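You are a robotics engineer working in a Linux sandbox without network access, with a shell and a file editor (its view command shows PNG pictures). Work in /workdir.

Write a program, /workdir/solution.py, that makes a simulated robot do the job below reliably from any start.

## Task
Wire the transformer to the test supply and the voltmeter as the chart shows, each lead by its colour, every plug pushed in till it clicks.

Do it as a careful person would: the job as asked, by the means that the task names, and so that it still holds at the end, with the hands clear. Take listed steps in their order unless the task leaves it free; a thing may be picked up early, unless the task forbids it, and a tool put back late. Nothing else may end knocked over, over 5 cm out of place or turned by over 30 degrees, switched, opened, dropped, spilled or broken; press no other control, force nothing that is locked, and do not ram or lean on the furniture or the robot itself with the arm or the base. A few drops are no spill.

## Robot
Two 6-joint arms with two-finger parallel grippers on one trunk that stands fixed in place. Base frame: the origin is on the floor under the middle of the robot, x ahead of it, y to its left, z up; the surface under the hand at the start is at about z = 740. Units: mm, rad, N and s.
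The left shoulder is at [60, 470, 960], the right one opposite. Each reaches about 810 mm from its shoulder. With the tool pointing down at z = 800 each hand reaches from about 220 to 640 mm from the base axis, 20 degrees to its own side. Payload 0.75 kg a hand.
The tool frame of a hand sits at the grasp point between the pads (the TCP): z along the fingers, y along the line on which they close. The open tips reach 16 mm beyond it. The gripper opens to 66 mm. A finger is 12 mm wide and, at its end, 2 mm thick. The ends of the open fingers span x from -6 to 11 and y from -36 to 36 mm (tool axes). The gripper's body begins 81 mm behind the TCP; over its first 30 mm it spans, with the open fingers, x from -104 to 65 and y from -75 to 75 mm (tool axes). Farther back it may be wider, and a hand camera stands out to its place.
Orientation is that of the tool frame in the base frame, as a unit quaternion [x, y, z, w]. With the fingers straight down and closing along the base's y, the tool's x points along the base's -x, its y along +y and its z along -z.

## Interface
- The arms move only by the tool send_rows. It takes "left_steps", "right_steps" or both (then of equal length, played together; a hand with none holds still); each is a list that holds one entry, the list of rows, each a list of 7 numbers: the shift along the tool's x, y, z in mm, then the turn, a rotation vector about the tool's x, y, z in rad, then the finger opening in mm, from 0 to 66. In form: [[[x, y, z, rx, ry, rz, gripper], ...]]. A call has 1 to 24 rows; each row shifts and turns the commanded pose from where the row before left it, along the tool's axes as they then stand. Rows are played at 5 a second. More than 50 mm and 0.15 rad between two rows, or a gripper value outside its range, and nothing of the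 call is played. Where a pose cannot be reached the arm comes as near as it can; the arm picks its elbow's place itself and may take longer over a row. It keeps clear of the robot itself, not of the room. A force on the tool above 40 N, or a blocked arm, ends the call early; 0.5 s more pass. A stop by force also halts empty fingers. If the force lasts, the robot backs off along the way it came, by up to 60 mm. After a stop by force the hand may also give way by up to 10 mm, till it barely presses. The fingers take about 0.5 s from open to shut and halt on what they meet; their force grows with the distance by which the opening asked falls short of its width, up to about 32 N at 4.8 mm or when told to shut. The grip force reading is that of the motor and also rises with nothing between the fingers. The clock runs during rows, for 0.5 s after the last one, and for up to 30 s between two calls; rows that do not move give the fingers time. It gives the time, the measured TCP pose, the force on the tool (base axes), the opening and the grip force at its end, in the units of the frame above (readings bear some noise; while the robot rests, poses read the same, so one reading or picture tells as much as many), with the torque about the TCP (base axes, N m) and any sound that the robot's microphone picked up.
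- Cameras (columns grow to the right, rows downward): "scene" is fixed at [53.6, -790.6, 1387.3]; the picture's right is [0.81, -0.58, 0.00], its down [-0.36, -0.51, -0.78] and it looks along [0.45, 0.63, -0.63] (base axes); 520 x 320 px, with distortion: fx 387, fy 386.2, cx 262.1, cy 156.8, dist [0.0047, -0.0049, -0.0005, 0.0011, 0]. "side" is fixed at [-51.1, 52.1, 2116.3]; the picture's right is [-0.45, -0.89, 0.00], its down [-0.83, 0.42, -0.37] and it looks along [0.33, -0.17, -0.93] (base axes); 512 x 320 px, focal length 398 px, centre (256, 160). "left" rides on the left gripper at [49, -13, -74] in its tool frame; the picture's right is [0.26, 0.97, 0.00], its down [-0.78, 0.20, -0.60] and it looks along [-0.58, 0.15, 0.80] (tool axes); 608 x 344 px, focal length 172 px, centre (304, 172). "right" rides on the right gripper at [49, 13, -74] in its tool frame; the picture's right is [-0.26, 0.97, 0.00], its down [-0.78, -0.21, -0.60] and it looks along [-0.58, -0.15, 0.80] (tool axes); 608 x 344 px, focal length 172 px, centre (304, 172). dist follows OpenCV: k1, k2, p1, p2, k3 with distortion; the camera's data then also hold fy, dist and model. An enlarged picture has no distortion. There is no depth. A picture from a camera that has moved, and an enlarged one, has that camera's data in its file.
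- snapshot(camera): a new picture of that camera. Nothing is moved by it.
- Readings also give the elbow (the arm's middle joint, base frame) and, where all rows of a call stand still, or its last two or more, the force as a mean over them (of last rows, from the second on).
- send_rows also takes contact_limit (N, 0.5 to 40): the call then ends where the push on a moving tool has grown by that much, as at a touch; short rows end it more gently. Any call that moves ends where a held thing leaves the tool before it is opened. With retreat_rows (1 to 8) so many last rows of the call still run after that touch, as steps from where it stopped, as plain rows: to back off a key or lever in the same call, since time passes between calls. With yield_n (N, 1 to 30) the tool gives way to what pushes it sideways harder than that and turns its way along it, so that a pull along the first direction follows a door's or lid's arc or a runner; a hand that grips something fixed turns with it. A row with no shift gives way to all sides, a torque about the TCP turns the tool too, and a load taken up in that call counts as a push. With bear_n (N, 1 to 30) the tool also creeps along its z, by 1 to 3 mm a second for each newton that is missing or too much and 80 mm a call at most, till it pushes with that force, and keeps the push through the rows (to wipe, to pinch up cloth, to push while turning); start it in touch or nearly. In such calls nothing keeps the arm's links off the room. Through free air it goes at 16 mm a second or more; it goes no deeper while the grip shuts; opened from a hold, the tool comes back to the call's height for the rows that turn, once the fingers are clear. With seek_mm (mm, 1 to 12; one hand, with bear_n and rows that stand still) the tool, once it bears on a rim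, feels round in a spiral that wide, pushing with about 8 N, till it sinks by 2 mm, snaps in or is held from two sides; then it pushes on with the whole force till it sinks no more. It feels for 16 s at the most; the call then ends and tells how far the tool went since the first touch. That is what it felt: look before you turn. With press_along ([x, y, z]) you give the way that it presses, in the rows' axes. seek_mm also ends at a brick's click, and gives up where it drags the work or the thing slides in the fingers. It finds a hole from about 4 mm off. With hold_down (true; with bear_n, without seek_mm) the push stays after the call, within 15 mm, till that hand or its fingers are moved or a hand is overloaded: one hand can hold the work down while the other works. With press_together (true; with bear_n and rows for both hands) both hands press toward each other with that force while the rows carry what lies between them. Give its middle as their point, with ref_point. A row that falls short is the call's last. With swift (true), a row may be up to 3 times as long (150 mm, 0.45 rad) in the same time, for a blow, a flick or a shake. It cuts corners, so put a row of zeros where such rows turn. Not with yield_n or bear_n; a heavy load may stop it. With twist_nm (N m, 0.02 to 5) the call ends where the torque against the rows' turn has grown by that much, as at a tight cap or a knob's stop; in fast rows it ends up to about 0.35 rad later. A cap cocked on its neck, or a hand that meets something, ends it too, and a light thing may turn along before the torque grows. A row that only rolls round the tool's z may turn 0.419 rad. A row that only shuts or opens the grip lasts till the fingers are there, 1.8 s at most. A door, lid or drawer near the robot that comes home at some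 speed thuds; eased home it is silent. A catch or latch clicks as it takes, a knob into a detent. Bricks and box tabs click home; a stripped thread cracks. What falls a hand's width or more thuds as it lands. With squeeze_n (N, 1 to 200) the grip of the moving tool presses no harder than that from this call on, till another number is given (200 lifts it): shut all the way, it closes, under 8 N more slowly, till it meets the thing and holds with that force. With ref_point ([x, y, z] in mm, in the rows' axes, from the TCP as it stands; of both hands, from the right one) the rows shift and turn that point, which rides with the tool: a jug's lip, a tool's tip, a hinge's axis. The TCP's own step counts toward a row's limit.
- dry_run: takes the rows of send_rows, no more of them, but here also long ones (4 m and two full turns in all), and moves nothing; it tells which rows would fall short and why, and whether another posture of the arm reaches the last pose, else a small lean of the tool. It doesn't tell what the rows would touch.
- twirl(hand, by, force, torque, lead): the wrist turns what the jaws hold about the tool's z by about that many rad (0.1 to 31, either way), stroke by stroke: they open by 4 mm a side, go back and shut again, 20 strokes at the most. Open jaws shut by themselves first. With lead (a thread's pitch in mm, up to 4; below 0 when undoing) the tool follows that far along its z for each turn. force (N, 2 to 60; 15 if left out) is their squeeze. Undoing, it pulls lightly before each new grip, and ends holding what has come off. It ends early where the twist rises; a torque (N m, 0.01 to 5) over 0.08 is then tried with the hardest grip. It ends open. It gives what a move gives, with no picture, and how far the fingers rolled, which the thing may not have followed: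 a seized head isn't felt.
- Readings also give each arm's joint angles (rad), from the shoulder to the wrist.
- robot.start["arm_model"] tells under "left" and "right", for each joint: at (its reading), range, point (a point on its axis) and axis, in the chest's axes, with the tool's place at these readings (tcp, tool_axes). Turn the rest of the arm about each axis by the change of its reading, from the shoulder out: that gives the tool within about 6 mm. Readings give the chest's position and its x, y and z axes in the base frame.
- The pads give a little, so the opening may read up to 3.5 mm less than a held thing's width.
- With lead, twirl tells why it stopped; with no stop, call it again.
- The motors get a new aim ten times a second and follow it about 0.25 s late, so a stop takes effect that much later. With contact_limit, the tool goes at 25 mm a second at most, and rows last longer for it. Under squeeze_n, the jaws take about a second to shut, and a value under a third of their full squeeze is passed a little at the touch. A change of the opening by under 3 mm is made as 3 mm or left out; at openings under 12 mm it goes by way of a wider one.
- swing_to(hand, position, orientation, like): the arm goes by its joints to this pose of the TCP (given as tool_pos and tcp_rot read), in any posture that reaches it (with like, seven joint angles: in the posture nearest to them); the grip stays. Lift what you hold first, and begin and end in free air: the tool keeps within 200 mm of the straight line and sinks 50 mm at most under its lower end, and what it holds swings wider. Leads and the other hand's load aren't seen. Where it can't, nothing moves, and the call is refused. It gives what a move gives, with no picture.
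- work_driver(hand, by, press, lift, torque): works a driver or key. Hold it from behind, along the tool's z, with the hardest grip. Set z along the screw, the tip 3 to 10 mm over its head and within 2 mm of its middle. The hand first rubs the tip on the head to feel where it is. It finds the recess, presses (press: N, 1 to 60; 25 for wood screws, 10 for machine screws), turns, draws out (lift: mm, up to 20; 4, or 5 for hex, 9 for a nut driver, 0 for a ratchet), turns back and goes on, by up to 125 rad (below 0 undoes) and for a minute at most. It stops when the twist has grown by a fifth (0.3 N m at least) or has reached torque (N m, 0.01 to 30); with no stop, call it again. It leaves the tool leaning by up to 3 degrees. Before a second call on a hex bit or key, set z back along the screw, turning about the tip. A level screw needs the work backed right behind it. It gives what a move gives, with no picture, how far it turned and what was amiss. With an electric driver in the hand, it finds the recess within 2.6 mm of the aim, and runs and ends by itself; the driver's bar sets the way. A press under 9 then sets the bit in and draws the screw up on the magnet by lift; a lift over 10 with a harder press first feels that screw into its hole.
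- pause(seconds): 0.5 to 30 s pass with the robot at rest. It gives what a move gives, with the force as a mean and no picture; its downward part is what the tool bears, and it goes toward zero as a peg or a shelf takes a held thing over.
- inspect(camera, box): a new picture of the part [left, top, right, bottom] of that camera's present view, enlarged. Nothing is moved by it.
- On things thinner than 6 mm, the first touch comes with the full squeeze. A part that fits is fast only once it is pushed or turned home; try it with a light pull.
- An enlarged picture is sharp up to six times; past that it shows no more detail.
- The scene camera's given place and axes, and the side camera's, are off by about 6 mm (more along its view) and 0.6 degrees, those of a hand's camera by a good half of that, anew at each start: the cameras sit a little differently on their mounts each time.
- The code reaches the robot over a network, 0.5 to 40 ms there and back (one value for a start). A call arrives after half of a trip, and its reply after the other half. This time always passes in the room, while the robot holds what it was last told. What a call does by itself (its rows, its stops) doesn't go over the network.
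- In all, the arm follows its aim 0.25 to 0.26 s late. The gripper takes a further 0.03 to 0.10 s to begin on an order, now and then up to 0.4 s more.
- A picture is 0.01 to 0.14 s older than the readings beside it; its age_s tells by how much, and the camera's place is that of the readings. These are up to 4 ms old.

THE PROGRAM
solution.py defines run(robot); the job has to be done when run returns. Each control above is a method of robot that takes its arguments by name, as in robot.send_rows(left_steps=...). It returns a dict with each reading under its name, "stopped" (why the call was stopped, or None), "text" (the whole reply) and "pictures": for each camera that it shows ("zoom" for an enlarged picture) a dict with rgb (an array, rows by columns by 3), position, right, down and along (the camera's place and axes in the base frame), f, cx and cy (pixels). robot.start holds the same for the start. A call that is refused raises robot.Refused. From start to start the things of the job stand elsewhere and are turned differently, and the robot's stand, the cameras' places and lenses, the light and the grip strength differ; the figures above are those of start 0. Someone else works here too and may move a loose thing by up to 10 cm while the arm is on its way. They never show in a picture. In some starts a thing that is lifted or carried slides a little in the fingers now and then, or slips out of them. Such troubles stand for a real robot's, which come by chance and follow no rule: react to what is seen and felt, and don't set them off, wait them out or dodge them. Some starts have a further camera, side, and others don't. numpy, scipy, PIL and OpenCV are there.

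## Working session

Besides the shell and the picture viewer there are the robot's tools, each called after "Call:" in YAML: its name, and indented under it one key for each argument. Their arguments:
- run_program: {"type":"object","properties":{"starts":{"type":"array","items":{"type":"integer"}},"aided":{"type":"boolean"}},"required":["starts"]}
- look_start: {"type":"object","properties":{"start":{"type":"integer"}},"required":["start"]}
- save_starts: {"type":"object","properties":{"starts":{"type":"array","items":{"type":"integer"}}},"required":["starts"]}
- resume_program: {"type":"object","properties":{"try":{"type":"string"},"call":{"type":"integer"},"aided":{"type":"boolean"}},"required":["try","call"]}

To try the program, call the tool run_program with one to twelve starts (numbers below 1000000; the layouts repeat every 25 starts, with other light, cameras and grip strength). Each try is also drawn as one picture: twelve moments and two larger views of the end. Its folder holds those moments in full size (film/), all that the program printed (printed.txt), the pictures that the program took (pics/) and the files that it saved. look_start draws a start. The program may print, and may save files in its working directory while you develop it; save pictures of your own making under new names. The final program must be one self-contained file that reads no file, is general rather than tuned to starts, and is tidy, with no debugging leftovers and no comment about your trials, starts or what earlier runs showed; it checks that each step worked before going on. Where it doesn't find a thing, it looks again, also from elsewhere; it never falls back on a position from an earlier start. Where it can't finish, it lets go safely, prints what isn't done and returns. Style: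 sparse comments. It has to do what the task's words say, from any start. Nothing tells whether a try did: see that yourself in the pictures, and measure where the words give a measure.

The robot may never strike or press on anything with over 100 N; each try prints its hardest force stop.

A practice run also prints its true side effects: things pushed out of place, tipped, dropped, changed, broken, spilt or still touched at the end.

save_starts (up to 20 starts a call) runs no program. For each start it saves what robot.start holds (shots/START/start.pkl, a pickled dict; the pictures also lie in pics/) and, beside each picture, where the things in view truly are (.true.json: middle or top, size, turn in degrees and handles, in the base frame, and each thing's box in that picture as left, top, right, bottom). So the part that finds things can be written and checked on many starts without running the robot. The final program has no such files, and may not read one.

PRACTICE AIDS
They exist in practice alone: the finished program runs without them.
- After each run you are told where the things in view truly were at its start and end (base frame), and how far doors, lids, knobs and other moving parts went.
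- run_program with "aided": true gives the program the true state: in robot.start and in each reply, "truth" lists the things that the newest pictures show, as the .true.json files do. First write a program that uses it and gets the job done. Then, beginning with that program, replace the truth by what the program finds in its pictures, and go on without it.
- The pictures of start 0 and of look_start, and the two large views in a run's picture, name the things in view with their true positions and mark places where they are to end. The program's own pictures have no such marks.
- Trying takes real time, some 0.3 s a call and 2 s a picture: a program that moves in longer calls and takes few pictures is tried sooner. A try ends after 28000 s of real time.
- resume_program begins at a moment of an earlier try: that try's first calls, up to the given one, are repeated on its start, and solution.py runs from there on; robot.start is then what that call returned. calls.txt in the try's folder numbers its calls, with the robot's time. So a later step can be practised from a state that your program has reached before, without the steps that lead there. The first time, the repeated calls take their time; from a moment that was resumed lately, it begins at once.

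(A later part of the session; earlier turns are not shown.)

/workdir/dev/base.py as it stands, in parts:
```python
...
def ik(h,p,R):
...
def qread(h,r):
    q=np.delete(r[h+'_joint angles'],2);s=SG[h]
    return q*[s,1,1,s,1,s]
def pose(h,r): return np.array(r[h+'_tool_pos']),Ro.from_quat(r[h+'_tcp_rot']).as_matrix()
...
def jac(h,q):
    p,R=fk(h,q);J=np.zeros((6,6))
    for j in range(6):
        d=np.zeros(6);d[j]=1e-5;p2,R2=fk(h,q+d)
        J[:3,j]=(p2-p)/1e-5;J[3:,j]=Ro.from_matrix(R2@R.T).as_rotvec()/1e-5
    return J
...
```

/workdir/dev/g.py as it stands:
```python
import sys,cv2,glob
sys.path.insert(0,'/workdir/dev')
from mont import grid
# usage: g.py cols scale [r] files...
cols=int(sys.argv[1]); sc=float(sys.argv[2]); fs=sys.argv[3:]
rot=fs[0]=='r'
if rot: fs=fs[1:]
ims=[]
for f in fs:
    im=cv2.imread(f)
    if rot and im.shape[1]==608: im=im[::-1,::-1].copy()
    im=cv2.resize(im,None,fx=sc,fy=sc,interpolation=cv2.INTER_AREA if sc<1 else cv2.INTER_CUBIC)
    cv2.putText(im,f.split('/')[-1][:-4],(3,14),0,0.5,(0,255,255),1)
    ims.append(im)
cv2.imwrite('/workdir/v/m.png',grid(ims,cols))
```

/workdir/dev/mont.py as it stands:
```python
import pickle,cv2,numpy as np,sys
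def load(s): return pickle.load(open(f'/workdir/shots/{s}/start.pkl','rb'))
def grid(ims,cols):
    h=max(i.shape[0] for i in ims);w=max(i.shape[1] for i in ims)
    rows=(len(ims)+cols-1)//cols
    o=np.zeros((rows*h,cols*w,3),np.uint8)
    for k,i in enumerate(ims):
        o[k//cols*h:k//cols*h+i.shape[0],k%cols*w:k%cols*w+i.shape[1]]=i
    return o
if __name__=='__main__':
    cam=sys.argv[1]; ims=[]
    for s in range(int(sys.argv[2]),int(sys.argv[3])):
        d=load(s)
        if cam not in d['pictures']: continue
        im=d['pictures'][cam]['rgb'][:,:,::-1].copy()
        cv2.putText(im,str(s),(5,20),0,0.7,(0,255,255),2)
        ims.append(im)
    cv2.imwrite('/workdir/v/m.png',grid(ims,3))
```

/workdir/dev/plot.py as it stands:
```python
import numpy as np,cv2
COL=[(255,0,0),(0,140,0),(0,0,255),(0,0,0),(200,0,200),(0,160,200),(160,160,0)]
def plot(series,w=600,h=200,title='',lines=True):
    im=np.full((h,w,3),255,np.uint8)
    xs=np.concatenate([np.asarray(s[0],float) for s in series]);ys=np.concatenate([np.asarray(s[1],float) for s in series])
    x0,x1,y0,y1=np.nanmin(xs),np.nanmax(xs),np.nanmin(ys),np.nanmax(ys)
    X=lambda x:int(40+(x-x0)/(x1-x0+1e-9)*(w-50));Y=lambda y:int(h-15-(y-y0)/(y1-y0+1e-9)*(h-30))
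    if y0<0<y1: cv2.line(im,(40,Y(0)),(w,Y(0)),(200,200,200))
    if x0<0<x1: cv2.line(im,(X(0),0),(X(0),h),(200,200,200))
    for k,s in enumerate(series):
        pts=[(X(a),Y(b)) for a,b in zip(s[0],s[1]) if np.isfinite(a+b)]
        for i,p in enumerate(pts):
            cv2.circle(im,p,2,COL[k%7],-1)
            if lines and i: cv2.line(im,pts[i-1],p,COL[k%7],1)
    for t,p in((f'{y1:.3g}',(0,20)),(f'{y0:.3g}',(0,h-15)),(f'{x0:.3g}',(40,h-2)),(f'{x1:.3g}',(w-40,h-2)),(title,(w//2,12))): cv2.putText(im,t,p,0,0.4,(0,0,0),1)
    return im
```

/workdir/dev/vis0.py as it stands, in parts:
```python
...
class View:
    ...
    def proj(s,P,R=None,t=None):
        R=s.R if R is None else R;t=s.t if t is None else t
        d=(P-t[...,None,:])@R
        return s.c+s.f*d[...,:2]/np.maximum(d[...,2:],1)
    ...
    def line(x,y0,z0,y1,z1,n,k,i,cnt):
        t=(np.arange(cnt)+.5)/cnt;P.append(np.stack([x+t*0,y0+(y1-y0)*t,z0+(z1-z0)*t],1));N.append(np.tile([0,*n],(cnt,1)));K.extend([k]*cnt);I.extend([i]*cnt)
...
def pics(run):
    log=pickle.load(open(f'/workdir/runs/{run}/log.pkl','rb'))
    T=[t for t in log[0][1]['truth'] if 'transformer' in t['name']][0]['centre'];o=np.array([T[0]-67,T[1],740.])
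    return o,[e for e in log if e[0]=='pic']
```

View /workdir/start0/pics/000_scene.png

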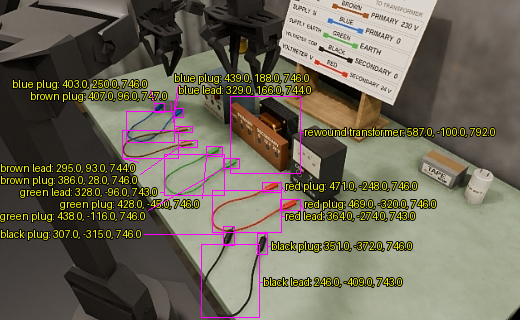

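```bash
cd /workdir; ls runs/005_start3/pics runs/007_start2/pics | head -120; cat runs/005_start3/printed.txt | head -60 | cut -c1-260
```

```text
runs/005_start3/pics:
000_left.json
000_left.png
000_right.json
000_right.png
000_scene.json
000_scene.png
000_side.json
000_side.png
005_left.json
005_left.png
008_left.json
008_left.png
009_zoom.json
009_zoom.png
011_zoom.json
011_zoom.png
012_scene.json
012_scene.png
014_zoom.json
014_zoom.png
016_zoom.json
016_zoom.png
019_zoom.json
019_zoom.png
021_zoom.json
021_zoom.png
023_zoom.json
023_zoom.png
025_zoom.json
025_zoom.png
028_zoom.json
028_zoom.png
030_zoom.json
030_zoom.png
032_zoom.json
032_zoom.png
033_left.json
033_left.png
034_scene.json
034_scene.png
036_zoom.json
036_zoom.png
038_zoom.json
038_zoom.png
040_zoom.json
040_zoom.png
042_zoom.json
042_zoom.png
045_zoom.json
045_zoom.png
047_zoom.json
047_zoom.png
049_zoom.json
049_zoom.png
051_zoom.json
051_zoom.png
053_zoom.json
053_zoom.png
056_zoom.json
056_zoom.png
058_zoom.json
058_zoom.png
060_zoom.json
060_zoom.png
062_zoom.json
062_zoom.png
064_zoom.json
064_zoom.png

runs/007_start2/pics:
000_left.json
000_left.png
000_right.json
000_right.png
000_scene.json
000_scene.png
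000_side.json
000_side.png
005_left.json
005_left.png
009_left.json
009_left.png
010_zoom.json
010_zoom.png
014_left.json
014_left.png
015_zoom.json
015_zoom.png
018_left.json
018_left.png
019_zoom.json
019_zoom.png
023_left.json
023_left.png
024_zoom.json
024_zoom.png
028_left.json
028_left.png
029_zoom.json
029_zoom.png
032_left.json
032_left.png
033_zoom.json
033_zoom.png
037_left.json
037_left.png
038_zoom.json
038_zoom.png
042_left.json
042_left.png
043_zoom.json
043_zoom.png
047_left.json
047_left.png
048_zoom.json
048_zoom.png
051_left.json
051_left.png
052_zoom.json
1 right to [ 330. -330. 1000.] err [ 0.1  2.6 -2.7] F [8.6, 8.6, 3.1] gap 66.1 0.1 3.2  
2 left to [382. 232. 946.] err [-0.7 -2.4 -5.8] F [10.0, -12.1, -1.2] gap 66.1 0.0 7.5  
3 left to [382. 232. 946.] err [-0.8 -0.7 -4.7] F [7.4, -8.8, -2.1] gap 66.1 0.0 11.4  
5 left to [362.01 232.7  838.  ] err [ 2.09 -1.1   7.8 ] F [2.2, -2.2, 5.6] gap 36.1 0.0 13.4  
8 left to [362.01 232.7  798.  ] err [ 3.19 -2.8   8.2 ] F [1.6, -1.2, 5.0] gap 36.1 0.0 14.5  
11 left to [362.01 232.7  743.  ] err [ 0.89 -0.5  12.2 ] F [4.7, -5.7, -6.9] gap 36.1 0.3 17.4 stopped in row 12 (left hand): the force on the tool changed by as much as was asked; the commanded pose now lies on the row's line, as far along as the tool got 
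13 left to [362.01 232.7  743.  ] err [-0.31  0.1  12.1 ] F [4.0, -3.9, 0.1] gap 11.8 32.6 18.9  
15 left to [362.01 232.7  793.  ] err [-0.01  0.2   8.9 ] F [6.5, -6.5, -9.2] gap 11.8 32.5 20.2  
17 left to [440. 307. 805.] err [-4.8 -0.5  9.8] F [-3.9, 0.8, -3.1] gap 11.8 33.4 22.2  
plug [454.0, 304.0, 805.0] -93.0 88 [798.0, 813.0] tcp [435.2 306.5 814.8] [([587.0, 50.0, 792.0], -90.0)]
19 left to [462.05 309.1  791.  ] err [-2.05 -2.3  17.7 ] F [-11.0, 5.4, 3.0] gap 11.8 33.0 23.7  
plug [478.0, 305.0, 799.0] -90.0 87 [791.0, 807.0] tcp [460.  306.8 808.7] [([587.0, 50.0, 792.0], -90.0)]
21 left to [469.55 311.1  777.  ] err [-1.85 -2.7  18.4 ] F [-12.1, 5.0, 2.9] gap 11.8 32.8 24.8  
plug [485.0, 307.0, 785.0] -90.0 84 [775.0, 794.0] tcp [467.7 308.4 795.4] [([587.0, 50.0, 792.0], -90.0)]
23 left to [470.05 311.1  777.  ] err [-1.95 -2.8  18.6 ] F [-10.9, 4.5, 3.0] gap 11.8 33.1 25.9  
plug [485.0, 307.0, 785.0] -90.0 84 [775.0, 794.0] tcp [468.1 308.3 795.6] [([587.0, 50.0, 792.0], -90.0)]
25 left to [470.55 311.1  777.  ] err [-1.95 -1.8  18.2 ] F [-9.8, 4.0, 3.5] gap 11.8 33.0 27.1  
plug [486.0, 308.0, 784.0] -90.0 84 [775.0, 793.0] tcp [468.6 309.3 795.2] [([587.0, 50.0, 792.0], -90.0)]
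27 left to [470.05 310.1  778.  ] err [-1.45 -0.7  17.2 ] F [-7.9, 4.8, 0.7] gap 11.8 32.6 28.2  
plug [486.0, 308.0, 784.0] -90.0 84 [775.0, 793.0] tcp [468.6 309.4 795.2] [([587.0, 50.0, 792.0], -90.0)]
31 left to [473.05 310.1  778.  ] err [-2.05 -1.3  18.3 ] F [-10.8, 5.4, 3.3] gap 11.8 33.2 29.3  
time: 29.3|left_tool_pos: [471.0, 308.8, 796.3]|left_tcp_rot: [0.976, 0.026, 0.217, -0.004]|left_force: [-10.8, 5.4, 3.3 [-0.25, -0.21, -0.18] [0.468, 0.419, 0.0, 2.04, -0.63, 0.361, -2.065] []
plug [488.0, 307.0, 785.0] -91.0 84 [776.0, 795.0] tcp [471.  308.8 796.3] [([587.0, 50.0, 792.0], -90.0)]
33 left to [476.05 310.1  778.  ] err [-2.25 -1.9  19.  ] F [-13.2, 5.9, 3.3] gap 11.8 32.4 30.5  
time: 30.5|left_tool_pos: [473.8, 308.2, 797.0]|left_tcp_rot: [0.976, 0.026, 0.216, -0.004]|left_force: [-13.2, 5.9, 3.3 [-0.26, -0.21, -0.17] [0.466, 0.424, 0.0, 2.028, -0.618, 0.367, -2.079] []
plug [491.0, 306.0, 786.0] -90.0 84 [777.0, 795.0] tcp [473.8 308.2 797. ] [([587.0, 50.0, 792.0], -90.0)]
35 left to [479.05 310.1  778.  ] err [-2.45 -1.1  18.8 ] F [-11.4, 5.7, 2.9] gap 11.8 32.8 31.6  
time: 31.6|left_tool_pos: [476.6, 309.0, 796.8]|left_tcp_rot: [0.976, 0.026, 0.216, -0.004]|left_force: [-11.4, 5.7, 2.9 [-0.26, -0.22, -0.18] [0.461, 0.428, 0.0, 2.018, -0.606, 0.368, -2.094] []
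plug [493.0, 307.0, 786.0] -91.0 84 [777.0, 795.0] tcp [476.6 309.  796.8] [([587.0, 50.0, 792.0], -90.0)]
37 left to [482.05 310.1  778.  ] err [-4.95 -1.2  17.1 ] F [-18.2, 5.6, 5.9] gap 11.8 33.2 32.7  
time: 32.7|left_tool_pos: [477.1, 308.9, 795.1]|left_tcp_rot: [0.977, 0.026, 0.213, -0.006]|left_force: [-18.2, 5.6, 5.9 [-0.28, -0.23, -0.16] [0.461, 0.435, 0.0, 2.011, -0.593, 0.375, -2.107] []
plug [494.0, 307.0, 784.0] -90.0 84 [775.0, 793.0] tcp [477.1 308.9 795.1] [([587.0, 50.0, 792.0], -90.0)]
39 left to [485.05 310.1  778.  ] err [-7.85 -1.4  16.8 ] F [-20.9, 7.6, 5.5] gap 11.8 32.7 33.8  
time: 33.8|left_tool_pos: [477.2, 308.7, 794.8]|left_tcp_rot: [0.977, 0.027, 0.211, -0.006]|left_force: [-20.9, 7.6, 5.5 [-0.23, -0.28, -0.17] [0.461, 0.438, 0.0, 2.007, -0.585, 0.38, -2.115] []
plug [494.0, 307.0, 784.0] -90.0 84 [774.0, 793.0] tcp [477.2 308.7 794.8] [([587.0, 50.0, 792.0], -90.0)]
41 left to [488.05 310.1  778.  ] err [-10.75  -1.8   14.4 ] F [-28.1, 6.9, 7.7] gap 11.8 32.9 35.0  
time: 35.0|left_tool_pos: [477.3, 308.3, 792.4]|left_tcp_rot: [0.978, 0.027, 0.208, -0.007]|left_force: [-28.1, 6.9, 7.7 [-0.27, -0.26, -0.14] [0.461, 0.445, 0.0, 2.0, -0.572, 0.384, -2.126] []
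plug [494.0, 307.0, 781.0] -90.0 83 [772.0, 791.0] tcp [477.3 308.3 792.4] [([587.0, 50.0, 792.0], -90.0)]
43 left to [491.05 310.1  778.  ] err [-13.55  -1.8   12.8 ] F [-31.4, 8.3, 7.8] gap 11.8 32.6 36.1  
time: 36.1|left_tool_pos: [477.5, 308.3, 790.8]|left_tcp_rot: [0.979, 0.028, 0.203, -0.009]|left_force: [-31.4, 8.3, 7.8 [-0.28, -0.27, -0.18] [0.461, 0.452, 0.0, 1.991, -0.56, 0.394, -2.138] []
plug [494.0, 307.0, 780.0] -90.0 86 [771.0, 789.0] tcp [477.5 308.3 790.8] [([587.0, 50.0, 792.0], -90.0)]
45 left to [494.05 310.1  778.  ] err [-15.95  -1.7   10.  ] F [-33.4, 7.9, 7.8] gap 11.8 33.2 37.2  
time: 37.2|left_tool_pos: [478.1, 308.4, 788.0]|left_tcp_rot: [0.979, 0.027, 0.2, -0.011]|left_force: [-33.4, 7.9, 7.8]| [-0.26, -0.24, -0.12] [0.459, 0.463, 0.0, 1.984, -0.548, 0.398, -2.15] []
plug [494.0, 307.0, 778.0] -91.0 90 [771.0, 785.0] tcp [478.1 308.4 788. ] [([587.0, 50.0, 792.0], -90.0)]
47 left to [497.05 310.1  778.  ] err [-17.65  -1.8    6.5 ] F [-35.7, 9.4, 5.8] gap 11.8 32.7 38.3  
time: 38.3|left_tool_pos: [479.4, 308.3, 784.5]|left_tcp_rot: [0.98, 0.029, 0.195, -0.013]|left_force: [-35.7, 9.4, 5.8] [-0.35, -0.27, -0.1] [0.459, 0.476, 0.0, 1.97, -0.536, 0.408, -2.161] []
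plug [494.0, 307.0, 775.0] -90.0 96 [766.0, 785.0] tcp [479.4 308.3 784.5] [([587.0, 50.0, 792.0], -90.0)]
49 left to [500.05 310.1  778.  ] err [-19.55  -1.7    4.1 ] F [-37.8, 9.3, 3.5] gap 11.8 33.0 39.5  
time: 39.5|left_tool_pos: [480.5, 308.4, 782.1]|left_tcp_rot: [0.981, 0.027, 0.192, -0.014]|left_force: [-37.8, 9.3, 3.5 [-0.32, -0.24, -0.16] [0.456, 0.485, 0.0, 1.963, -0.527, 0.408, -2.175] []
plug [494.0, 307.0, 773.0] -91.0 101 [762.0, 785.0] tcp [480.5 308.4 782.1] [([587.0, 50.0, 792.0], -90.0)]
51 left to [503.05 310.1  778.  ] err [-20.15  -1.3    0.7 ] F [-36.8, 8.6, 1.9] gap 11.8 32.8 40.6  
time: 40.6|left_tool_pos: [482.9, 308.8, 778.7]|left_tcp_rot: [0.981, 0.027, 0.19, -0.015]|left_force: [-36.8, 8.6, 1.9] [-0.3, -0.19, -0.15] [0.452, 0.499, 0.0, 1.95, -0.518, 0.414, -2.187] []
plug [495.0, 307.0, 770.0] -91.0 107 [756.0, 785.0] tcp [482.9 308.8 778.7] [([587.0, 50.0, 792.0], -90.0)]
53 left to [506.05 310.1  778.  ] err [-21.15  -1.4   -0.5 ] F [-36.0, 9.4, 0.0] gap 11.8 33.3 41.7  
time: 41.7|left_tool_pos: [484.9, 308.7, 777.5]|left_tcp_rot: [0.982, 0.028, 0.188, -0.016]|left_force: [-36.0, 9.4, 0.0 [-0.36, -0.15, -0.17] [0.45, 0.508, 0.0, 1.937, -0.508, 0.419, -2.197] []
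plug [495.0, 307.0, 769.0] -91.0 111 [753.0, 785.0] tcp [484.9 308.7 777.5] [([587.0, 50.0, 792.0], -90.0)]
55 left to [500.05 310.1  778.  ] err [-4.45 -1.    4.4 ] F [9.0, -5.0, -7.4] gap 24.7 0.0 42.8  
plug [493.0, 303.0, 746.0] -99.0 90 [740.0, 753.0] tcp [495.6 309.1 782.4] [([587.0, 50.0, 792.0], -90.0)]
57 left to [480.05 310.1  828.  ] err [ 2.85 -1.    5.5 ] F [13.1, -5.2, -7.0] gap 24.7 0.0 44.1  
plug [493.0, 303.0, 746.0] -99.0 90 [740.0, 753.0] tcp [482.9 309.1 833.5] [([587.0, 50.0, 792.0], -90.0)]
```

```bash
cd /workdir; P=runs/005_start3/pics; python dev/g.py 2 1 $P/008_left.png $P/011_zoom.png $P/019_zoom.png $P/032_zoom.png $P/033_left.png $P/040_zoom.png
```

```text
(no output)
```

View /workdir/v/m.png

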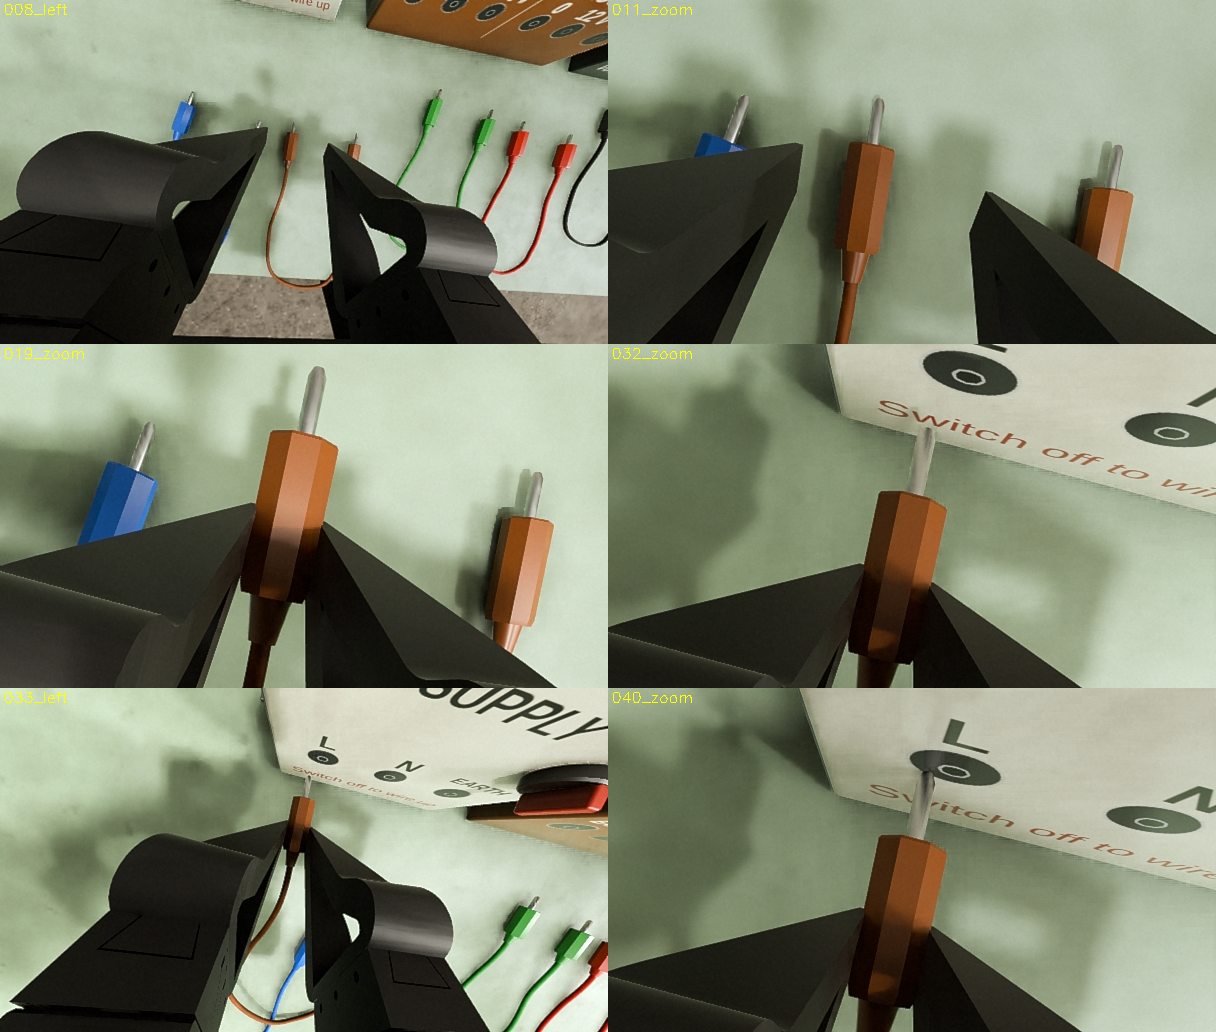

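```bash
cd /workdir/dev; cat > a7.py <<'E'
from base import *
import glob
from plot import plot
import inspect
print(inspect.getsource(plot))
D=[]
for f in sorted(glob.glob('../runs/00[357]*/log.pkl'))+sorted(glob.glob('../runs/004*/log.pkl')):
    log=pickle.load(open(f,'rb'))
    for e in log:
        if e[0]!='go' or e[5]['stopped']: continue
        h,p,R,g,r=e[1:]
        qc=ik(h,p,R);qm=ik(h,*pose(h,r));q=qread(h,r)
        if qc is None or qm is None or abs(qm-q).max()>.02 or abs(qc-qm).max()>.15: continue
        J=jac(h,qm);tau=J[:3].T@np.array(r[h+'_force'])/1000+J[3:].T@np.array(r[h+'_moment'])
        D.append((f,qc-qm,tau,qm))
E=np.array([d[1] for d in D]);T=np.array([d[2] for d in D]);Q=np.array([d[3] for d in D]);is5=np.array(['005' in d[0] for d in D])
print(len(D))
for j in range(6):
    A=np.c_[E[:,j],np.ones(len(E))];x=np.linalg.lstsq(A,T[:,j],rcond=None)[0]
    print(j,x,'res',(T[:,j]-A@x).std(),'tau range',np.percentile(T[~is5,j],[2,50,98]))
for d in D:
    if '005' in d[0]: print((d[1]*1000).round(0),d[2])
E
python a7.py
```

```text
def plot(series,w=600,h=200,title='',lines=True):
    im=np.full((h,w,3),255,np.uint8)
    xs=np.concatenate([np.asarray(s[0],float) for s in series]);ys=np.concatenate([np.asarray(s[1],float) for s in series])
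    x0,x1,y0,y1=np.nanmin(xs),np.nanmax(xs),np.nanmin(ys),np.nanmax(ys)
    X=lambda x:int(40+(x-x0)/(x1-x0+1e-9)*(w-50));Y=lambda y:int(h-15-(y-y0)/(y1-y0+1e-9)*(h-30))
    if y0<0<y1: cv2.line(im,(40,Y(0)),(w,Y(0)),(200,200,200))
    if x0<0<x1: cv2.line(im,(X(0),0),(X(0),h),(200,200,200))
    for k,s in enumerate(series):
        pts=[(X(a),Y(b)) for a,b in zip(s[0],s[1]) if np.isfinite(a+b)]
        for i,p in enumerate(pts):
            cv2.circle(im,p,2,COL[k%7],-1)
            if lines and i: cv2.line(im,pts[i-1],p,COL[k%7],1)
    for t,p in((f'{y1:.3g}',(0,20)),(f'{y0:.3g}',(0,h-15)),(f'{x0:.3g}',(40,h-2)),(f'{x1:.3g}',(w-40,h-2)),(title,(w//2,12))): cv2.putText(im,t,p,0,0.4,(0,0,0),1)
    return im
Traceback (most recent call last):
  File "/workdir/dev/a7.py", line 10, in <module>
    if e[0]!='go' or e[5]['stopped']: continue
       ~^^^
KeyError: 0
```

```bash
cd /workdir/dev; sed -i "s#'../runs/00\[357\]\*/log.pkl'#'../runs/00[57]*/log.pkl'#; s#^print(inspect.*##" a7.py; python a7.py 2>&1 | tail -50
```

```text
683
0 [-77.75  -0.04] res 1.1806300821667697 tau range [-2.35 -0.05  2.39]
1 [-32.61   0.74] res 1.352318423685517 tau range [-2.6   0.85  4.17]
2 [-331.77   -0.03] res 2.1079247906165612 tau range [-4.53  0.67  5.13]
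3 [-3.61  0.02] res 0.47591211218762697 tau range [-0.75  0.05  0.82]
4 [-17.65   0.  ] res 2.1205804290585553 tau range [-3.38 -0.08  3.8 ]
5 [-0.41 -0.  ] res 0.061376969896759 tau range [-0.11  0.    0.11]
[ -2. -11.   2.  -9.   3.   1.] [ 0.99 -0.13 -3.88  0.16 -2.12  0.03]
[  8. -21.   8.  -4.  -9.  14.] [-1.25  0.47 -4.29  0.3  -2.48 -0.07]
[  4. -14.   3.  -1.  -6.  13.] [-0.96  0.64 -2.93  0.1  -1.98 -0.09]
[  1.  18.   6.  11. -13. -10.] [ 0.11 -2.25 -2.5   0.37 -0.06 -0.08]
[  0.  18.  10.  26. -10. -26.] [ 0.22 -2.03 -1.83  0.3   0.32 -0.03]
[   3.   40.   -1.  117.  -10. -116.] [-0.29 -1.24 -2.57  0.33 -0.48 -0.06]
[  2.  26.   9.  92. -24. -98.] [-0.67  1.84 -1.98  0.32 -1.55  0.08]
[   6.   52.   -2.  112.  -29. -110.] [ 0.2   0.32  3.98 -0.34  1.3   0.04]
[  6.  52.  -2.  95. -37. -89.] [-0.14  0.56  4.34 -0.3   1.49  0.1 ]
[  7.  52.  -3.  88. -36. -82.] [-0.12  0.34  3.81 -0.3   1.3   0.06]
[  5.  52.  -3.  90. -37. -86.] [-0.04  0.11  3.36 -0.24  1.33  0.06]
[  2.  49.  -2.  92. -36. -89.] [ 0.52  0.92  3.35 -0.18  1.18  0.05]
[  3.  53.  -6.  83. -32. -82.] [ 0.3   0.23  3.83 -0.25  1.44  0.05]
[  5.  54.  -5.  89. -36. -87.] [ 0.14  0.59  4.77 -0.37  1.78  0.04]
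[  3.  54.  -7.  85. -34. -85.] [ 0.36  0.48  4.16 -0.27  1.59  0.05]
[  6.  53. -11.  83. -38. -78.] [-0.76  0.14  5.85 -0.6   2.14  0.02]
[ 10.  56. -19.  81. -39. -71.] [-0.37  0.85  7.29 -0.62  2.8   0.05]
[ 13.  54. -24.  77. -39. -63.] [-1.8   0.95  9.28 -1.05  3.37  0.01]
[ 16.  53. -26.  85. -46. -66.] [-1.79  1.54 10.74 -1.15  4.01  0.05]
[ 19.  48. -31.  78. -47. -57.] [-2.21  1.94 11.49 -1.34  4.26  0.  ]
[ 21.  40. -29.  81. -52. -54.] [-1.93  3.36 13.12 -1.52  4.85 -0.05]
[ 22.  36. -32.  81. -51. -56.] [-2.36  4.84 14.55 -1.64  5.25  0.02]
[ 21.  28. -32.  74. -48. -49.] [-2.45  5.52 14.55 -1.66  5.18  0.02]
[ 22.  26. -32.  74. -52. -46.] [-1.98  6.37 14.88 -1.65  5.32  0.02]
[  5.  14.   5.  70. -37. -65.] [-0.65  1.81 -2.05  0.12 -1.22  0.03]
[ -2.   2.  26.  44. -36. -43.] [-0.25  1.04 -3.75  0.34 -2.41  0.06]
```

```bash
cd /workdir/dev; cat > a7.py <<'E'
from base import *
import glob
from plot import plot;from mont import grid
D=[]
for f in sorted(glob.glob('../runs/00[7]*/log.pkl'))+sorted(glob.glob('../runs/004*/log.pkl')):
    log=pickle.load(open(f,'rb'))
    for e in log:
        if e[0]!='go' or e[5]['stopped']: continue
        h,p,R,g,r=e[1:]
        qc=ik(h,p,R);qm=ik(h,*pose(h,r));q=qread(h,r)
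        if qc is None or qm is None or abs(qm-q).max()>.02 or abs(qc-qm).max()>.05: continue
        J=jac(h,qm);J[:3]/=1000
        D.append((f,qc-qm,J,np.r_[r[h+'_force'],r[h+'_moment']],qm,h))
E=np.array([d[1] for d in D]);J=np.array([d[2] for d in D]);W=np.array([d[3] for d in D]);Q=np.array([d[4] for d in D])
print(len(D),W.std(0),E.std(0)*1000)
ims=[]
# hypothesis: force by least squares over all joints / first three; moment from the rest
T3=np.einsum('nij,ni->nj',J[:,:3],W[:,:3]);TM=np.einsum('nij,ni->nj',J[:,3:],W[:,3:])
for j in range(6):
    for nm,T in(('F',T3),('M',TM),('F+M',T3+TM)):
        A=np.c_[E[:,j],np.ones(len(E))];x=np.linalg.lstsq(A,T[:,j],rcond=None)[0]
        print(j,nm,x,'res',(T[:,j]-A@x).std().round(3),'std',T[:,j].std().round(3))
    ims.append(plot([(E[:,j]*1000,(T3 if j<3 else TM)[:,j])],title=str(j),lines=False))
cv2.imwrite('../v/m.png',grid(ims,2))
E
python a7.py
```

```text
657 [ 6.92 10.35  4.14  0.26  0.13  0.2 ] [ 3.7  15.8   8.61  8.82  6.42  9.83]
0 F [-88.33  -0.04] res 1.269 std 1.311
0 M [17.3 -0. ] res 0.187 std 0.198
0 F+M [-71.03  -0.04] res 1.199 std 1.227
1 F [-44.74   0.58] res 1.423 std 1.589
1 M [-0.89 -0.01] res 0.258 std 0.258
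1 F+M [-45.63   0.57] res 1.259 std 1.451
2 F [-333.43   -0.09] res 2.129 std 3.573
2 M [13.02  0.02] res 0.232 std 0.258
2 F+M [-320.41   -0.08] res 2.076 std 3.452
3 F [7.59 0.01] res 0.475 std 0.48
3 M [-2.28  0.  ] res 0.089 std 0.092
3 F+M [5.32 0.02] res 0.46 std 0.462
4 F [63.65  0.05] res 2.158 std 2.196
4 M [-31.45  -0.03] res 0.272 std 0.339
4 F+M [32.21  0.02] res 2.085 std 2.095
5 F [0. 0.] res 0.0 std 0.0
5 M [-0.36 -0.  ] res 0.062 std 0.062
5 F+M [-0.36 -0.  ] res 0.062 std 0.062
```

View /workdir/v/m.png

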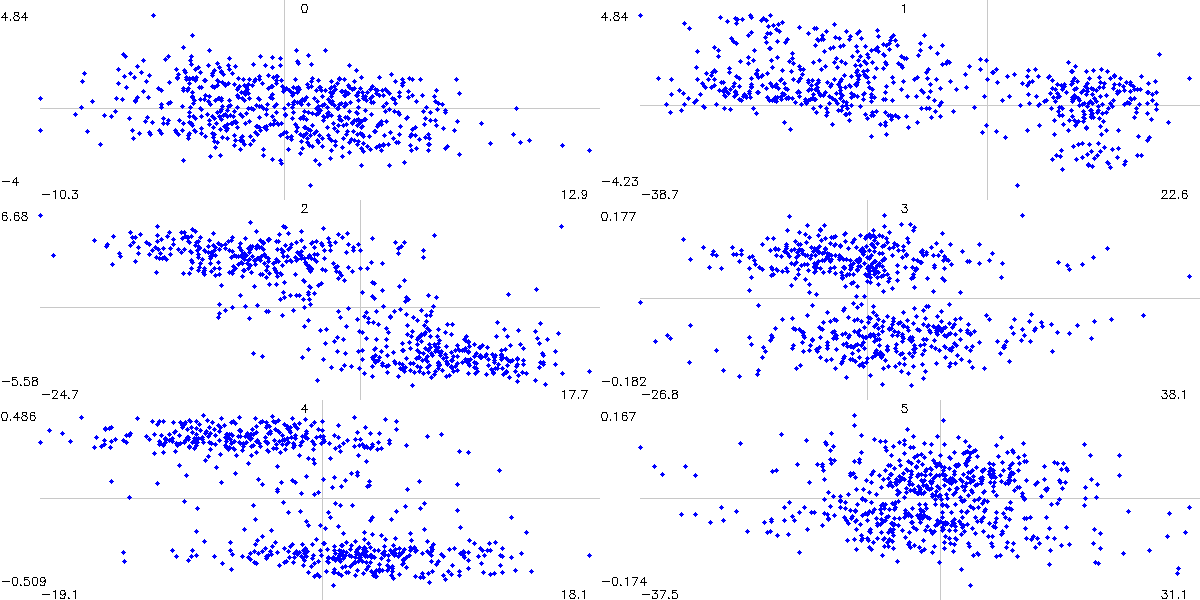

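```bash
cd /workdir; python - <<'E'
import cv2,numpy as np,pickle
P='runs/005_start3/pics/'
a=cv2.imread(P+'019_zoom.png')[10:330,220:380];b=cv2.imread(P+'011_zoom.png')[80:320,210:330];c=cv2.imread(P+'019_zoom.png')[110:344,460:577];d=cv2.imread(P+'058_zoom.png')[10:330,220:380]
o=np.hstack([cv2.resize(x,(400,800),interpolation=cv2.INTER_CUBIC) for x in(a,b,c)])
cv2.imwrite('v/m.png',o)
for s in range(25):
    st=pickle.load(open(f'shots/{s}/start.pkl','rb'))
    if s<4 or s==22: print(s,st['chest position'],st['chest axes'],st['arm_model']['left'].keys() if isinstance(st['arm_model']['left'],dict) else 0,st['pictures']['scene']['position'],st['pictures']['left']['right'],st['pictures']['left']['position'],st['left_tcp_rot'])
print(st.keys(),st['arm_model']['left'],st['pictures']['left'].keys())
E
```

```text
0 [0.1, -0.0, 960.1] [[1.0, 0.0, 0.0], [0.0, 1.0, 0.0], [0.0, 0.0, 1.0]] dict_keys(['at', 'range', 'point', 'axis', 'slides', 'tcp', 'tool_axes']) [  53.6 -790.6 1387.3] [-0.2555  0.9667  0.0153] [ 304.8    9.1 1064.7] [0.0, 1.0, 0.007, -0.004]
1 [-0.1, 0.1, 960.0] [[1.0, 0.0, 0.0], [0.0, 1.0, 0.0], [0.0, 0.0, 1.0]] dict_keys(['at', 'range', 'point', 'axis', 'slides', 'tcp', 'tool_axes']) [ 186.5 -881.5 1103.8] [-0.2569  0.9664  0.0127] [ 288.5   96.4 1066.4] [0.0, 1.0, 0.005, -0.004]
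2 [-0.1, -0.1, 960.0] [[1.0, 0.0, 0.0], [0.0, 1.0, 0.0], [0.0, 0.0, 1.0]] dict_keys(['at', 'range', 'point', 'axis', 'slides', 'tcp', 'tool_axes']) [ 146.3 -870.4 1110.9] [-0.2553  0.9667  0.0117] [ 234.8   50.6 1146.4] [0.001, 1.0, 0.006, -0.003]
3 [0.1, -0.1, 960.0] [[1.0, 0.0, 0.0], [0.0, 1.0, 0.0], [0.0, 0.0, 1.0]] dict_keys(['at', 'range', 'point', 'axis', 'slides', 'tcp', 'tool_axes']) [  -8.5  820.  1178.6] [-0.2552  0.9668  0.0106] [ 311.3  202.2 1140. ] [0.001, 1.0, 0.004, -0.004]
22 [-0.1, -0.3, 960.1] [[1.0, 0.0, 0.0], [0.0, 1.0, 0.0], [0.0, 0.0, 1.0]] dict_keys(['at', 'range', 'point', 'axis', 'slides', 'tcp', 'tool_axes']) [ 120.1 -764.9 1209. ] [-0.2554  0.9668  0.0096] [ 324.4  178.2 1067.6] [0.001, 1.0, 0.004, -0.004]
dict_keys(['stopped', 'text', 'time', 'left_tool_pos', 'left_tcp_rot', 'left_force', 'left_moment', 'left_finger_gap', 'left_grasp_force', 'left_joint angles', 'left_elbow', 'right_tool_pos', 'right_tcp_rot', 'right_force', 'right_moment', 'right_finger_gap', 'right_grasp_force', 'right_joint angles', 'right_elbow', 'chest position', 'chest axes', 'pictures', 'arm_model']) {'at': [0.91333, 0.33161, 0.0, 1.24075, 0.00175, 1.58162, 0.91193], 'range': [[-3.05433, 3.05433], [-1.81514, 1.22173], [0.0, 0.0], [0.03491, 3.10669], [-3.05433, 3.05433], [-1.8326, 2.19911], [-3.05433, 3.05433]], 'point': [[60.0, 470.0, -48.0], [60.0, 470.0, 0.0], [60.0, 470.0, 0.0], [154.1, 348.1, 264.3], [276.3, 189.8, 263.9], [337.4, 110.6, 263.8], [336.5, 111.6, 159.1]], 'axis': [[0.0, 0.0, -1.0], [0.7916, 0.611, 0.0], [0.0, 0.0, 0.0], [0.7916, 0.611, 0.0], [-0.611, 0.7916, 0.0016], [0.7916, 0.611, -0.0017], [0.0089, -0.0088, 0.9999]], 'slides': [False, False, False, False, False, False, False], 'tcp': [335.7, 112.4, 64.1], 'tool_axes': [[-1.0, 0.0006, 0.0082], [0.0007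, 1.0, 0.0088], [-0.0081, 0.0088, -0.9999]]} dict_keys(['position', 'right', 'down', 'along', 'f', 'cx', 'cy', 'age_s', 'rgb'])
```

View /workdir/v/m.png

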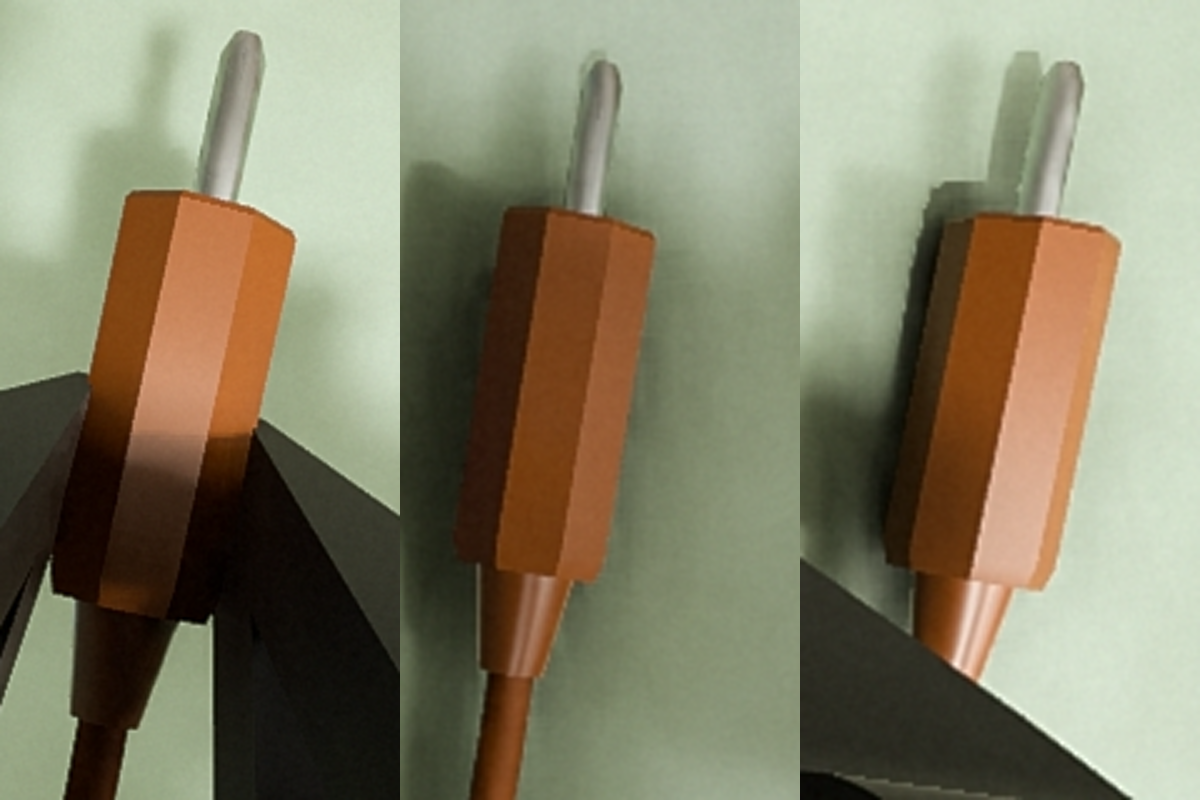

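```bash
cd /workdir/dev; cat > a8.py <<'E'
from vis0 import *
o,L=pics('007_start13')
L=[e for e in L if e[1]=='left' and e[2] is None][-5:]
print([e[4]['left_finger_gap'] for e in L])
ims=[]
for e in (L[0],L[3]):
    im=e[3]['rgb'][90:,:,::-1];im=(255*(im/255.)**.55).astype(np.uint8)
    im=cv2.resize(im,None,fx=2.5,fy=2.5,interpolation=cv2.INTER_CUBIC)
    for x in range(0,608,50): cv2.line(im,(int(x*2.5),0),(int(x*2.5),8),(0,0,255));cv2.putText(im,str(x),(int(x*2.5),22),0,.5,(0,0,255))
    for y in range(100,344,50): cv2.line(im,(0,int((y-90)*2.5)),(8,int((y-90)*2.5)),(0,0,255));cv2.putText(im,str(y),(10,int((y-90)*2.5)+5),0,.5,(0,0,255))
    ims.append(im)
cv2.imwrite('../v/m.png',np.vstack(ims))
E
python a8.py
```

```text
[66.0, 40.0, 24.0, 12.0, 0.0]
```

View /workdir/v/m.png

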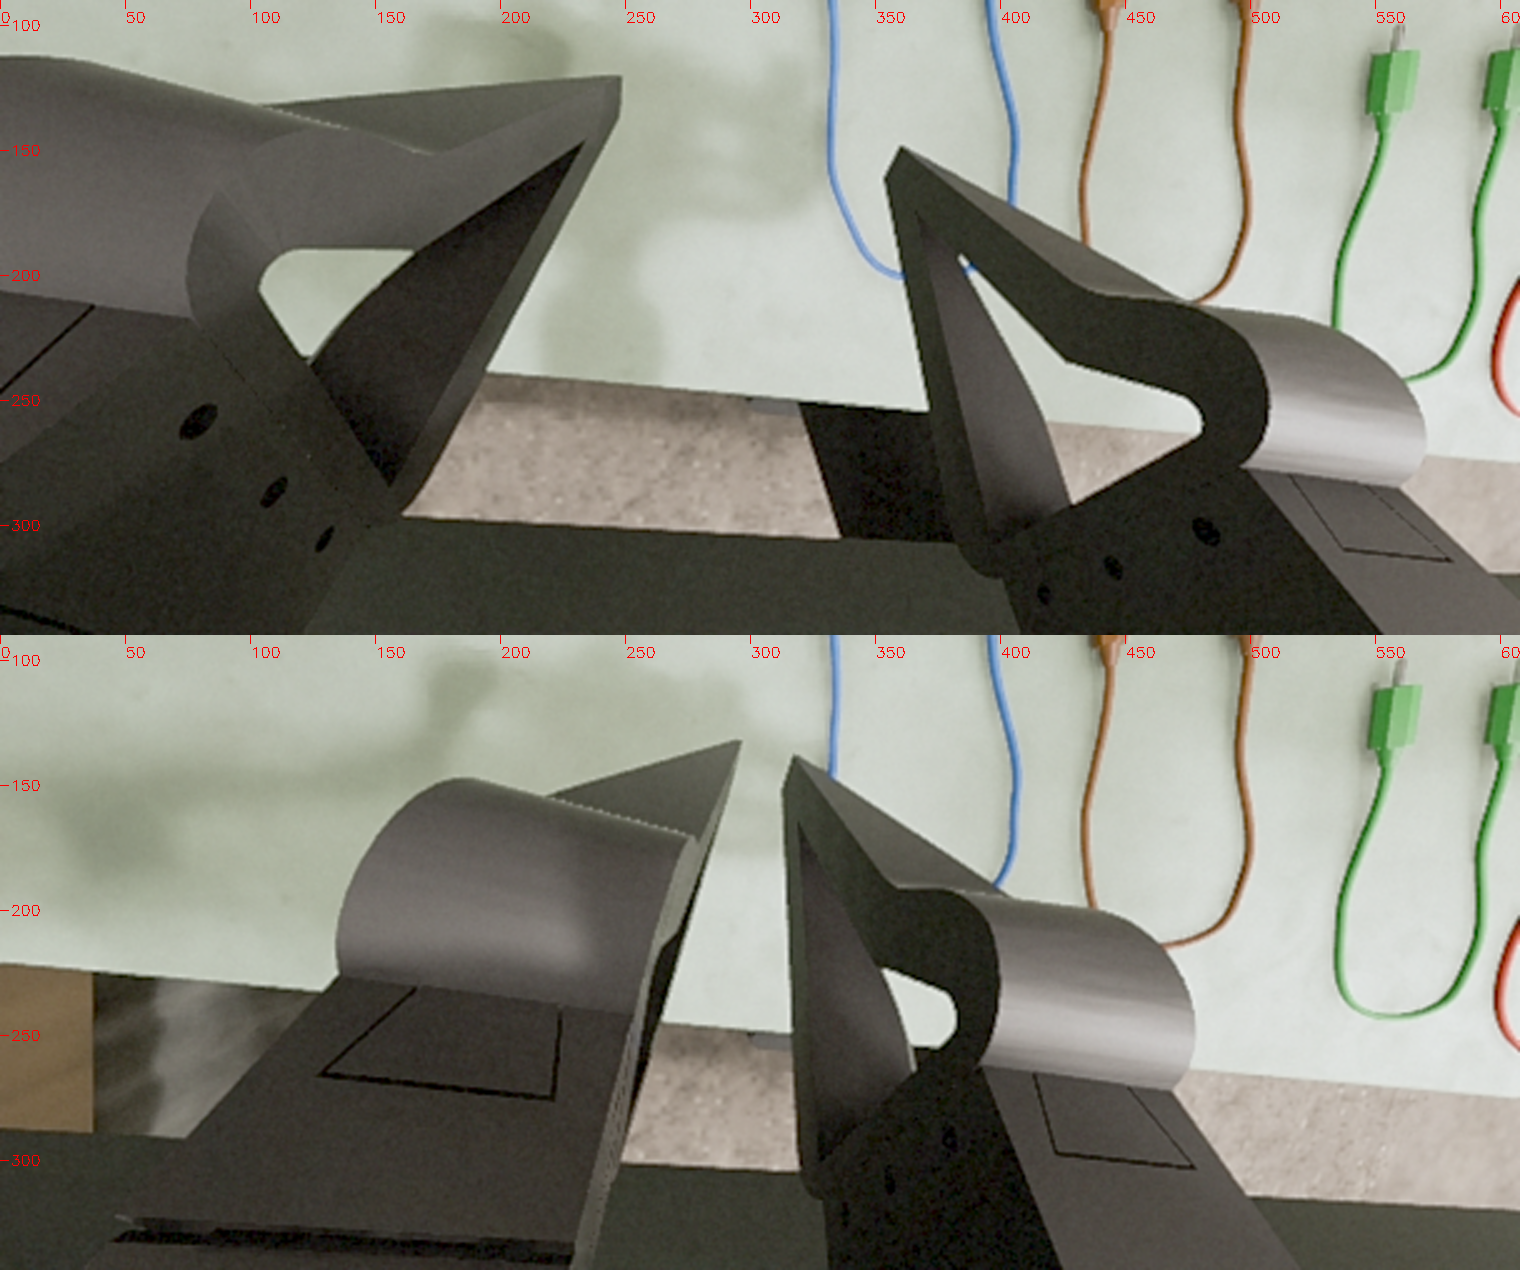

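```bash
cd /workdir/dev; cat > a9.py <<'E'
from base import *
t=np.array([48.9,-12.7,-74.0]);R=np.array([[.2567,-.7757,-.5766],[.9665,.2061,.1531],[0,-.5966,.8026]])
def ray(u,v): return R@[(u-304)/171.7,(v-172)/171.7,1]
def at(u,v,y): d=ray(u,v);return t+d*(y-t[1])/d[1]
def tri(obs):
    A=[];b=[]
    for (u,v),dy in obs:
        d=ray(u,v);d/=np.linalg.norm(d);M=np.eye(3)-np.outer(d,d);A.append(M);b.append(M@(t-[0,dy,0]))
    return np.linalg.lstsq(np.vstack(A),np.hstack(b),rcond=None)[0]
a=lambda x,y:(x/2.5,90+y/2.5);b=lambda x,y:(x/2.5,90+(y-635)/2.5)
for n,p,q in [('tip up',(901,147),(793,755)),('tip low',(885,180),(783,790)),('bend',(1095,293),(898,886)),('bulge base',(1240,467),(980,1066)),('outer base',(1400,487),(1173,1090)),('hole',(1205,532),(950,1140)),('low',(1000,577),(820,1198))]:
    print(n,tri([(a(*p),33),(b(*q),6)]))
print('L tip',tri([(a(622,76),-33),(b(741,740),-6)]))
print('L base',tri([(a(190,315),-33),(b(632,1013),-6)]))
for p in[(901,147),(885,180),(955,540),(1095,293),(1200,310),(1245,340),(1270,400),(1240,467)]: print(p,at(*a(*p),33))
for p in[(622,76),(620,115),(410,505),(440,153),(190,315)]: print(p,at(*a(*p),-33))
E
python a9.py
```

```text
tip up [ 9.25 -0.37 16.44]
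tip low [-0.56  0.19 17.  ]
bend [ 20.11   5.48 -37.29]
bulge base [ 18.69   8.11 -56.67]
outer base [ 19.48  26.6  -56.85]
hole [ 12.09   7.86 -59.83]
low [-18.36   7.36 -56.67]
L tip [ 8.53 -0.53 19.19]
L base [ 19.28  -8.3  -56.76]
(901, 147) [ 8.9  33.   17.17]
(885, 180) [-0.49 33.   16.56]
(955, 540) [-15.76  33.   -53.55]
(1095, 293) [ 23.14  33.   -41.26]
(1200, 310) [ 29.64  33.   -48.87]
(1245, 340) [ 30.39  33.   -52.55]
(1270, 400) [ 28.46  33.   -56.59]
(1240, 467) [ 23.25  33.   -59.26]
(622, 76) [  9.51 -33.    16.78]
(620, 115) [ -0.3  -33.    17.71]
(410, 505) [ -6.02 -33.   -58.05]
(440, 153) [ 25.8  -33.   -44.02]
(190, 315) [ 27.87 -33.   -61.76]
```

```bash
cd /workdir/dev; cat a3.py; cat > a10.py <<'E'
from vis0 import *;from mont import grid
F=[f for f in pickle.load(open('fits.pkl','rb')) if f['frac']>.9 and f['h']=='left' and f['zoom']]
print(F[0].keys())
ims=[]
for f in F:
    v=f.get('v')
E
python a10.py
```

```text
from vis0 import *;from mont import grid
import os
if os.path.exists('G.pkl'): G.update(pickle.load(open('G.pkl','rb')))
rng=np.random.default_rng(0);out=[];ims=[]
sig=np.array([.06]*3+[10]*3)
P,N,K,I=model(G);wt=np.where(np.isin(I,['vb','tb','sb','sh','sl','sr']),.3,1)
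for run in sys.argv[1:]:
    o,L=pics(run);last=None
    for e in L:
        h=e[1]
        if e[4][h+'_finger_gap']<60 or abs(e[4][h+'_tool_pos'][2]-850)<12 and abs(e[4][h+'_tool_pos'][0]-330)<6: continue
        v=View(e[3],o)
        if e[2] is None:
            s=coarse(v,h,sig,rng);last=v
            if s<.5: last=None;continue
            shift(v,h,P,N,K,5)
        else:
            if last is None: continue
            v.R,v.t=last.R.copy(),last.t.copy();shift(v,h,P,N,K,10)
        ok,m,n,H,r=refine(v,h,P,N,K,wt,sig/2)
        vis=free(v,h,v.proj(P))
        if e[2] is not None:
            ims.append(overlay(v,P,ok))
        out.append(dict(run=run,h=h,o=o,zoom=e[2] is not None,R=v.R,t=v.t,R0=v.R0,t0=v.t0,f=v.f,c=v.c,ok=ok,m=m,n=n,H=H,frac=ok.sum()/max(1,vis.sum()),r=e[4]))
    z=[x for x in out if x['run']==run and x['zoom']]
    print(run,np.array([x['frac'] for x in z]))
pickle.dump(out,open('fits.pkl','wb'))
cv2.imwrite('/workdir/v/m.png',grid(ims[:9],3))
dict_keys(['run', 'h', 'o', 'zoom', 'R', 't', 'R0', 't0', 'f', 'c', 'ok', 'm', 'n', 'H', 'frac', 'r'])
```

```bash
cd /workdir/dev; cat > a10.py <<'E'
from vis0 import *;from mont import grid
F=[f for f in pickle.load(open('fits.pkl','rb')) if f['frac']>.9 and f['h']=='left' and not f['zoom']]
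ims=[];cache={}
for f in F:
    if f['run'] not in cache: cache[f['run']]=pics(f['run'])
    o,L=cache[f['run']]
    e=[e for e in L if e[4]['time']==f['r']['time'] and e[2] is None and e[1]=='left'][0]
    v=View(e[3],o);v.R,v.t=f['R'],f['t']
    u=v.proj(np.array([[-10,180,84.]]))[0];d=np.linalg.norm(v.t-[0,180,84])
    if not(30<u[0]<570 and 20<u[1]<140) or d>200: continue
    s=300/(70*v.f/d)
    M=np.array([[s,0,150-s*u[0]],[0,s,150-s*u[1]]]);im=cv2.warpAffine(v.rgb[:,:,::-1],M,(300,300),flags=cv2.INTER_CUBIC)
    a=np.arange(25)*np.pi/12
    def dr(P,c): cv2.polylines(im,[np.int32(v.proj(np.array(P,float))*s+M[:,2])],False,c,1)
    for x in(0,-10): dr(np.c_[a*0+x,180+13*np.cos(a),84+13*np.sin(a)],(0,255,0))
    dr([[-20,168,84],[-20,192,84]],(255,255,0));dr([[0,180,84],[-20,180,84]],(255,255,0))
    cv2.putText(im,str(v.t.round()),(0,12),0,.45,(255,0,255));ims.append(im)
print(len(ims));cv2.imwrite('../v/m.png',grid(ims[:12],4))
E
python a10.py
```

```text
3
```

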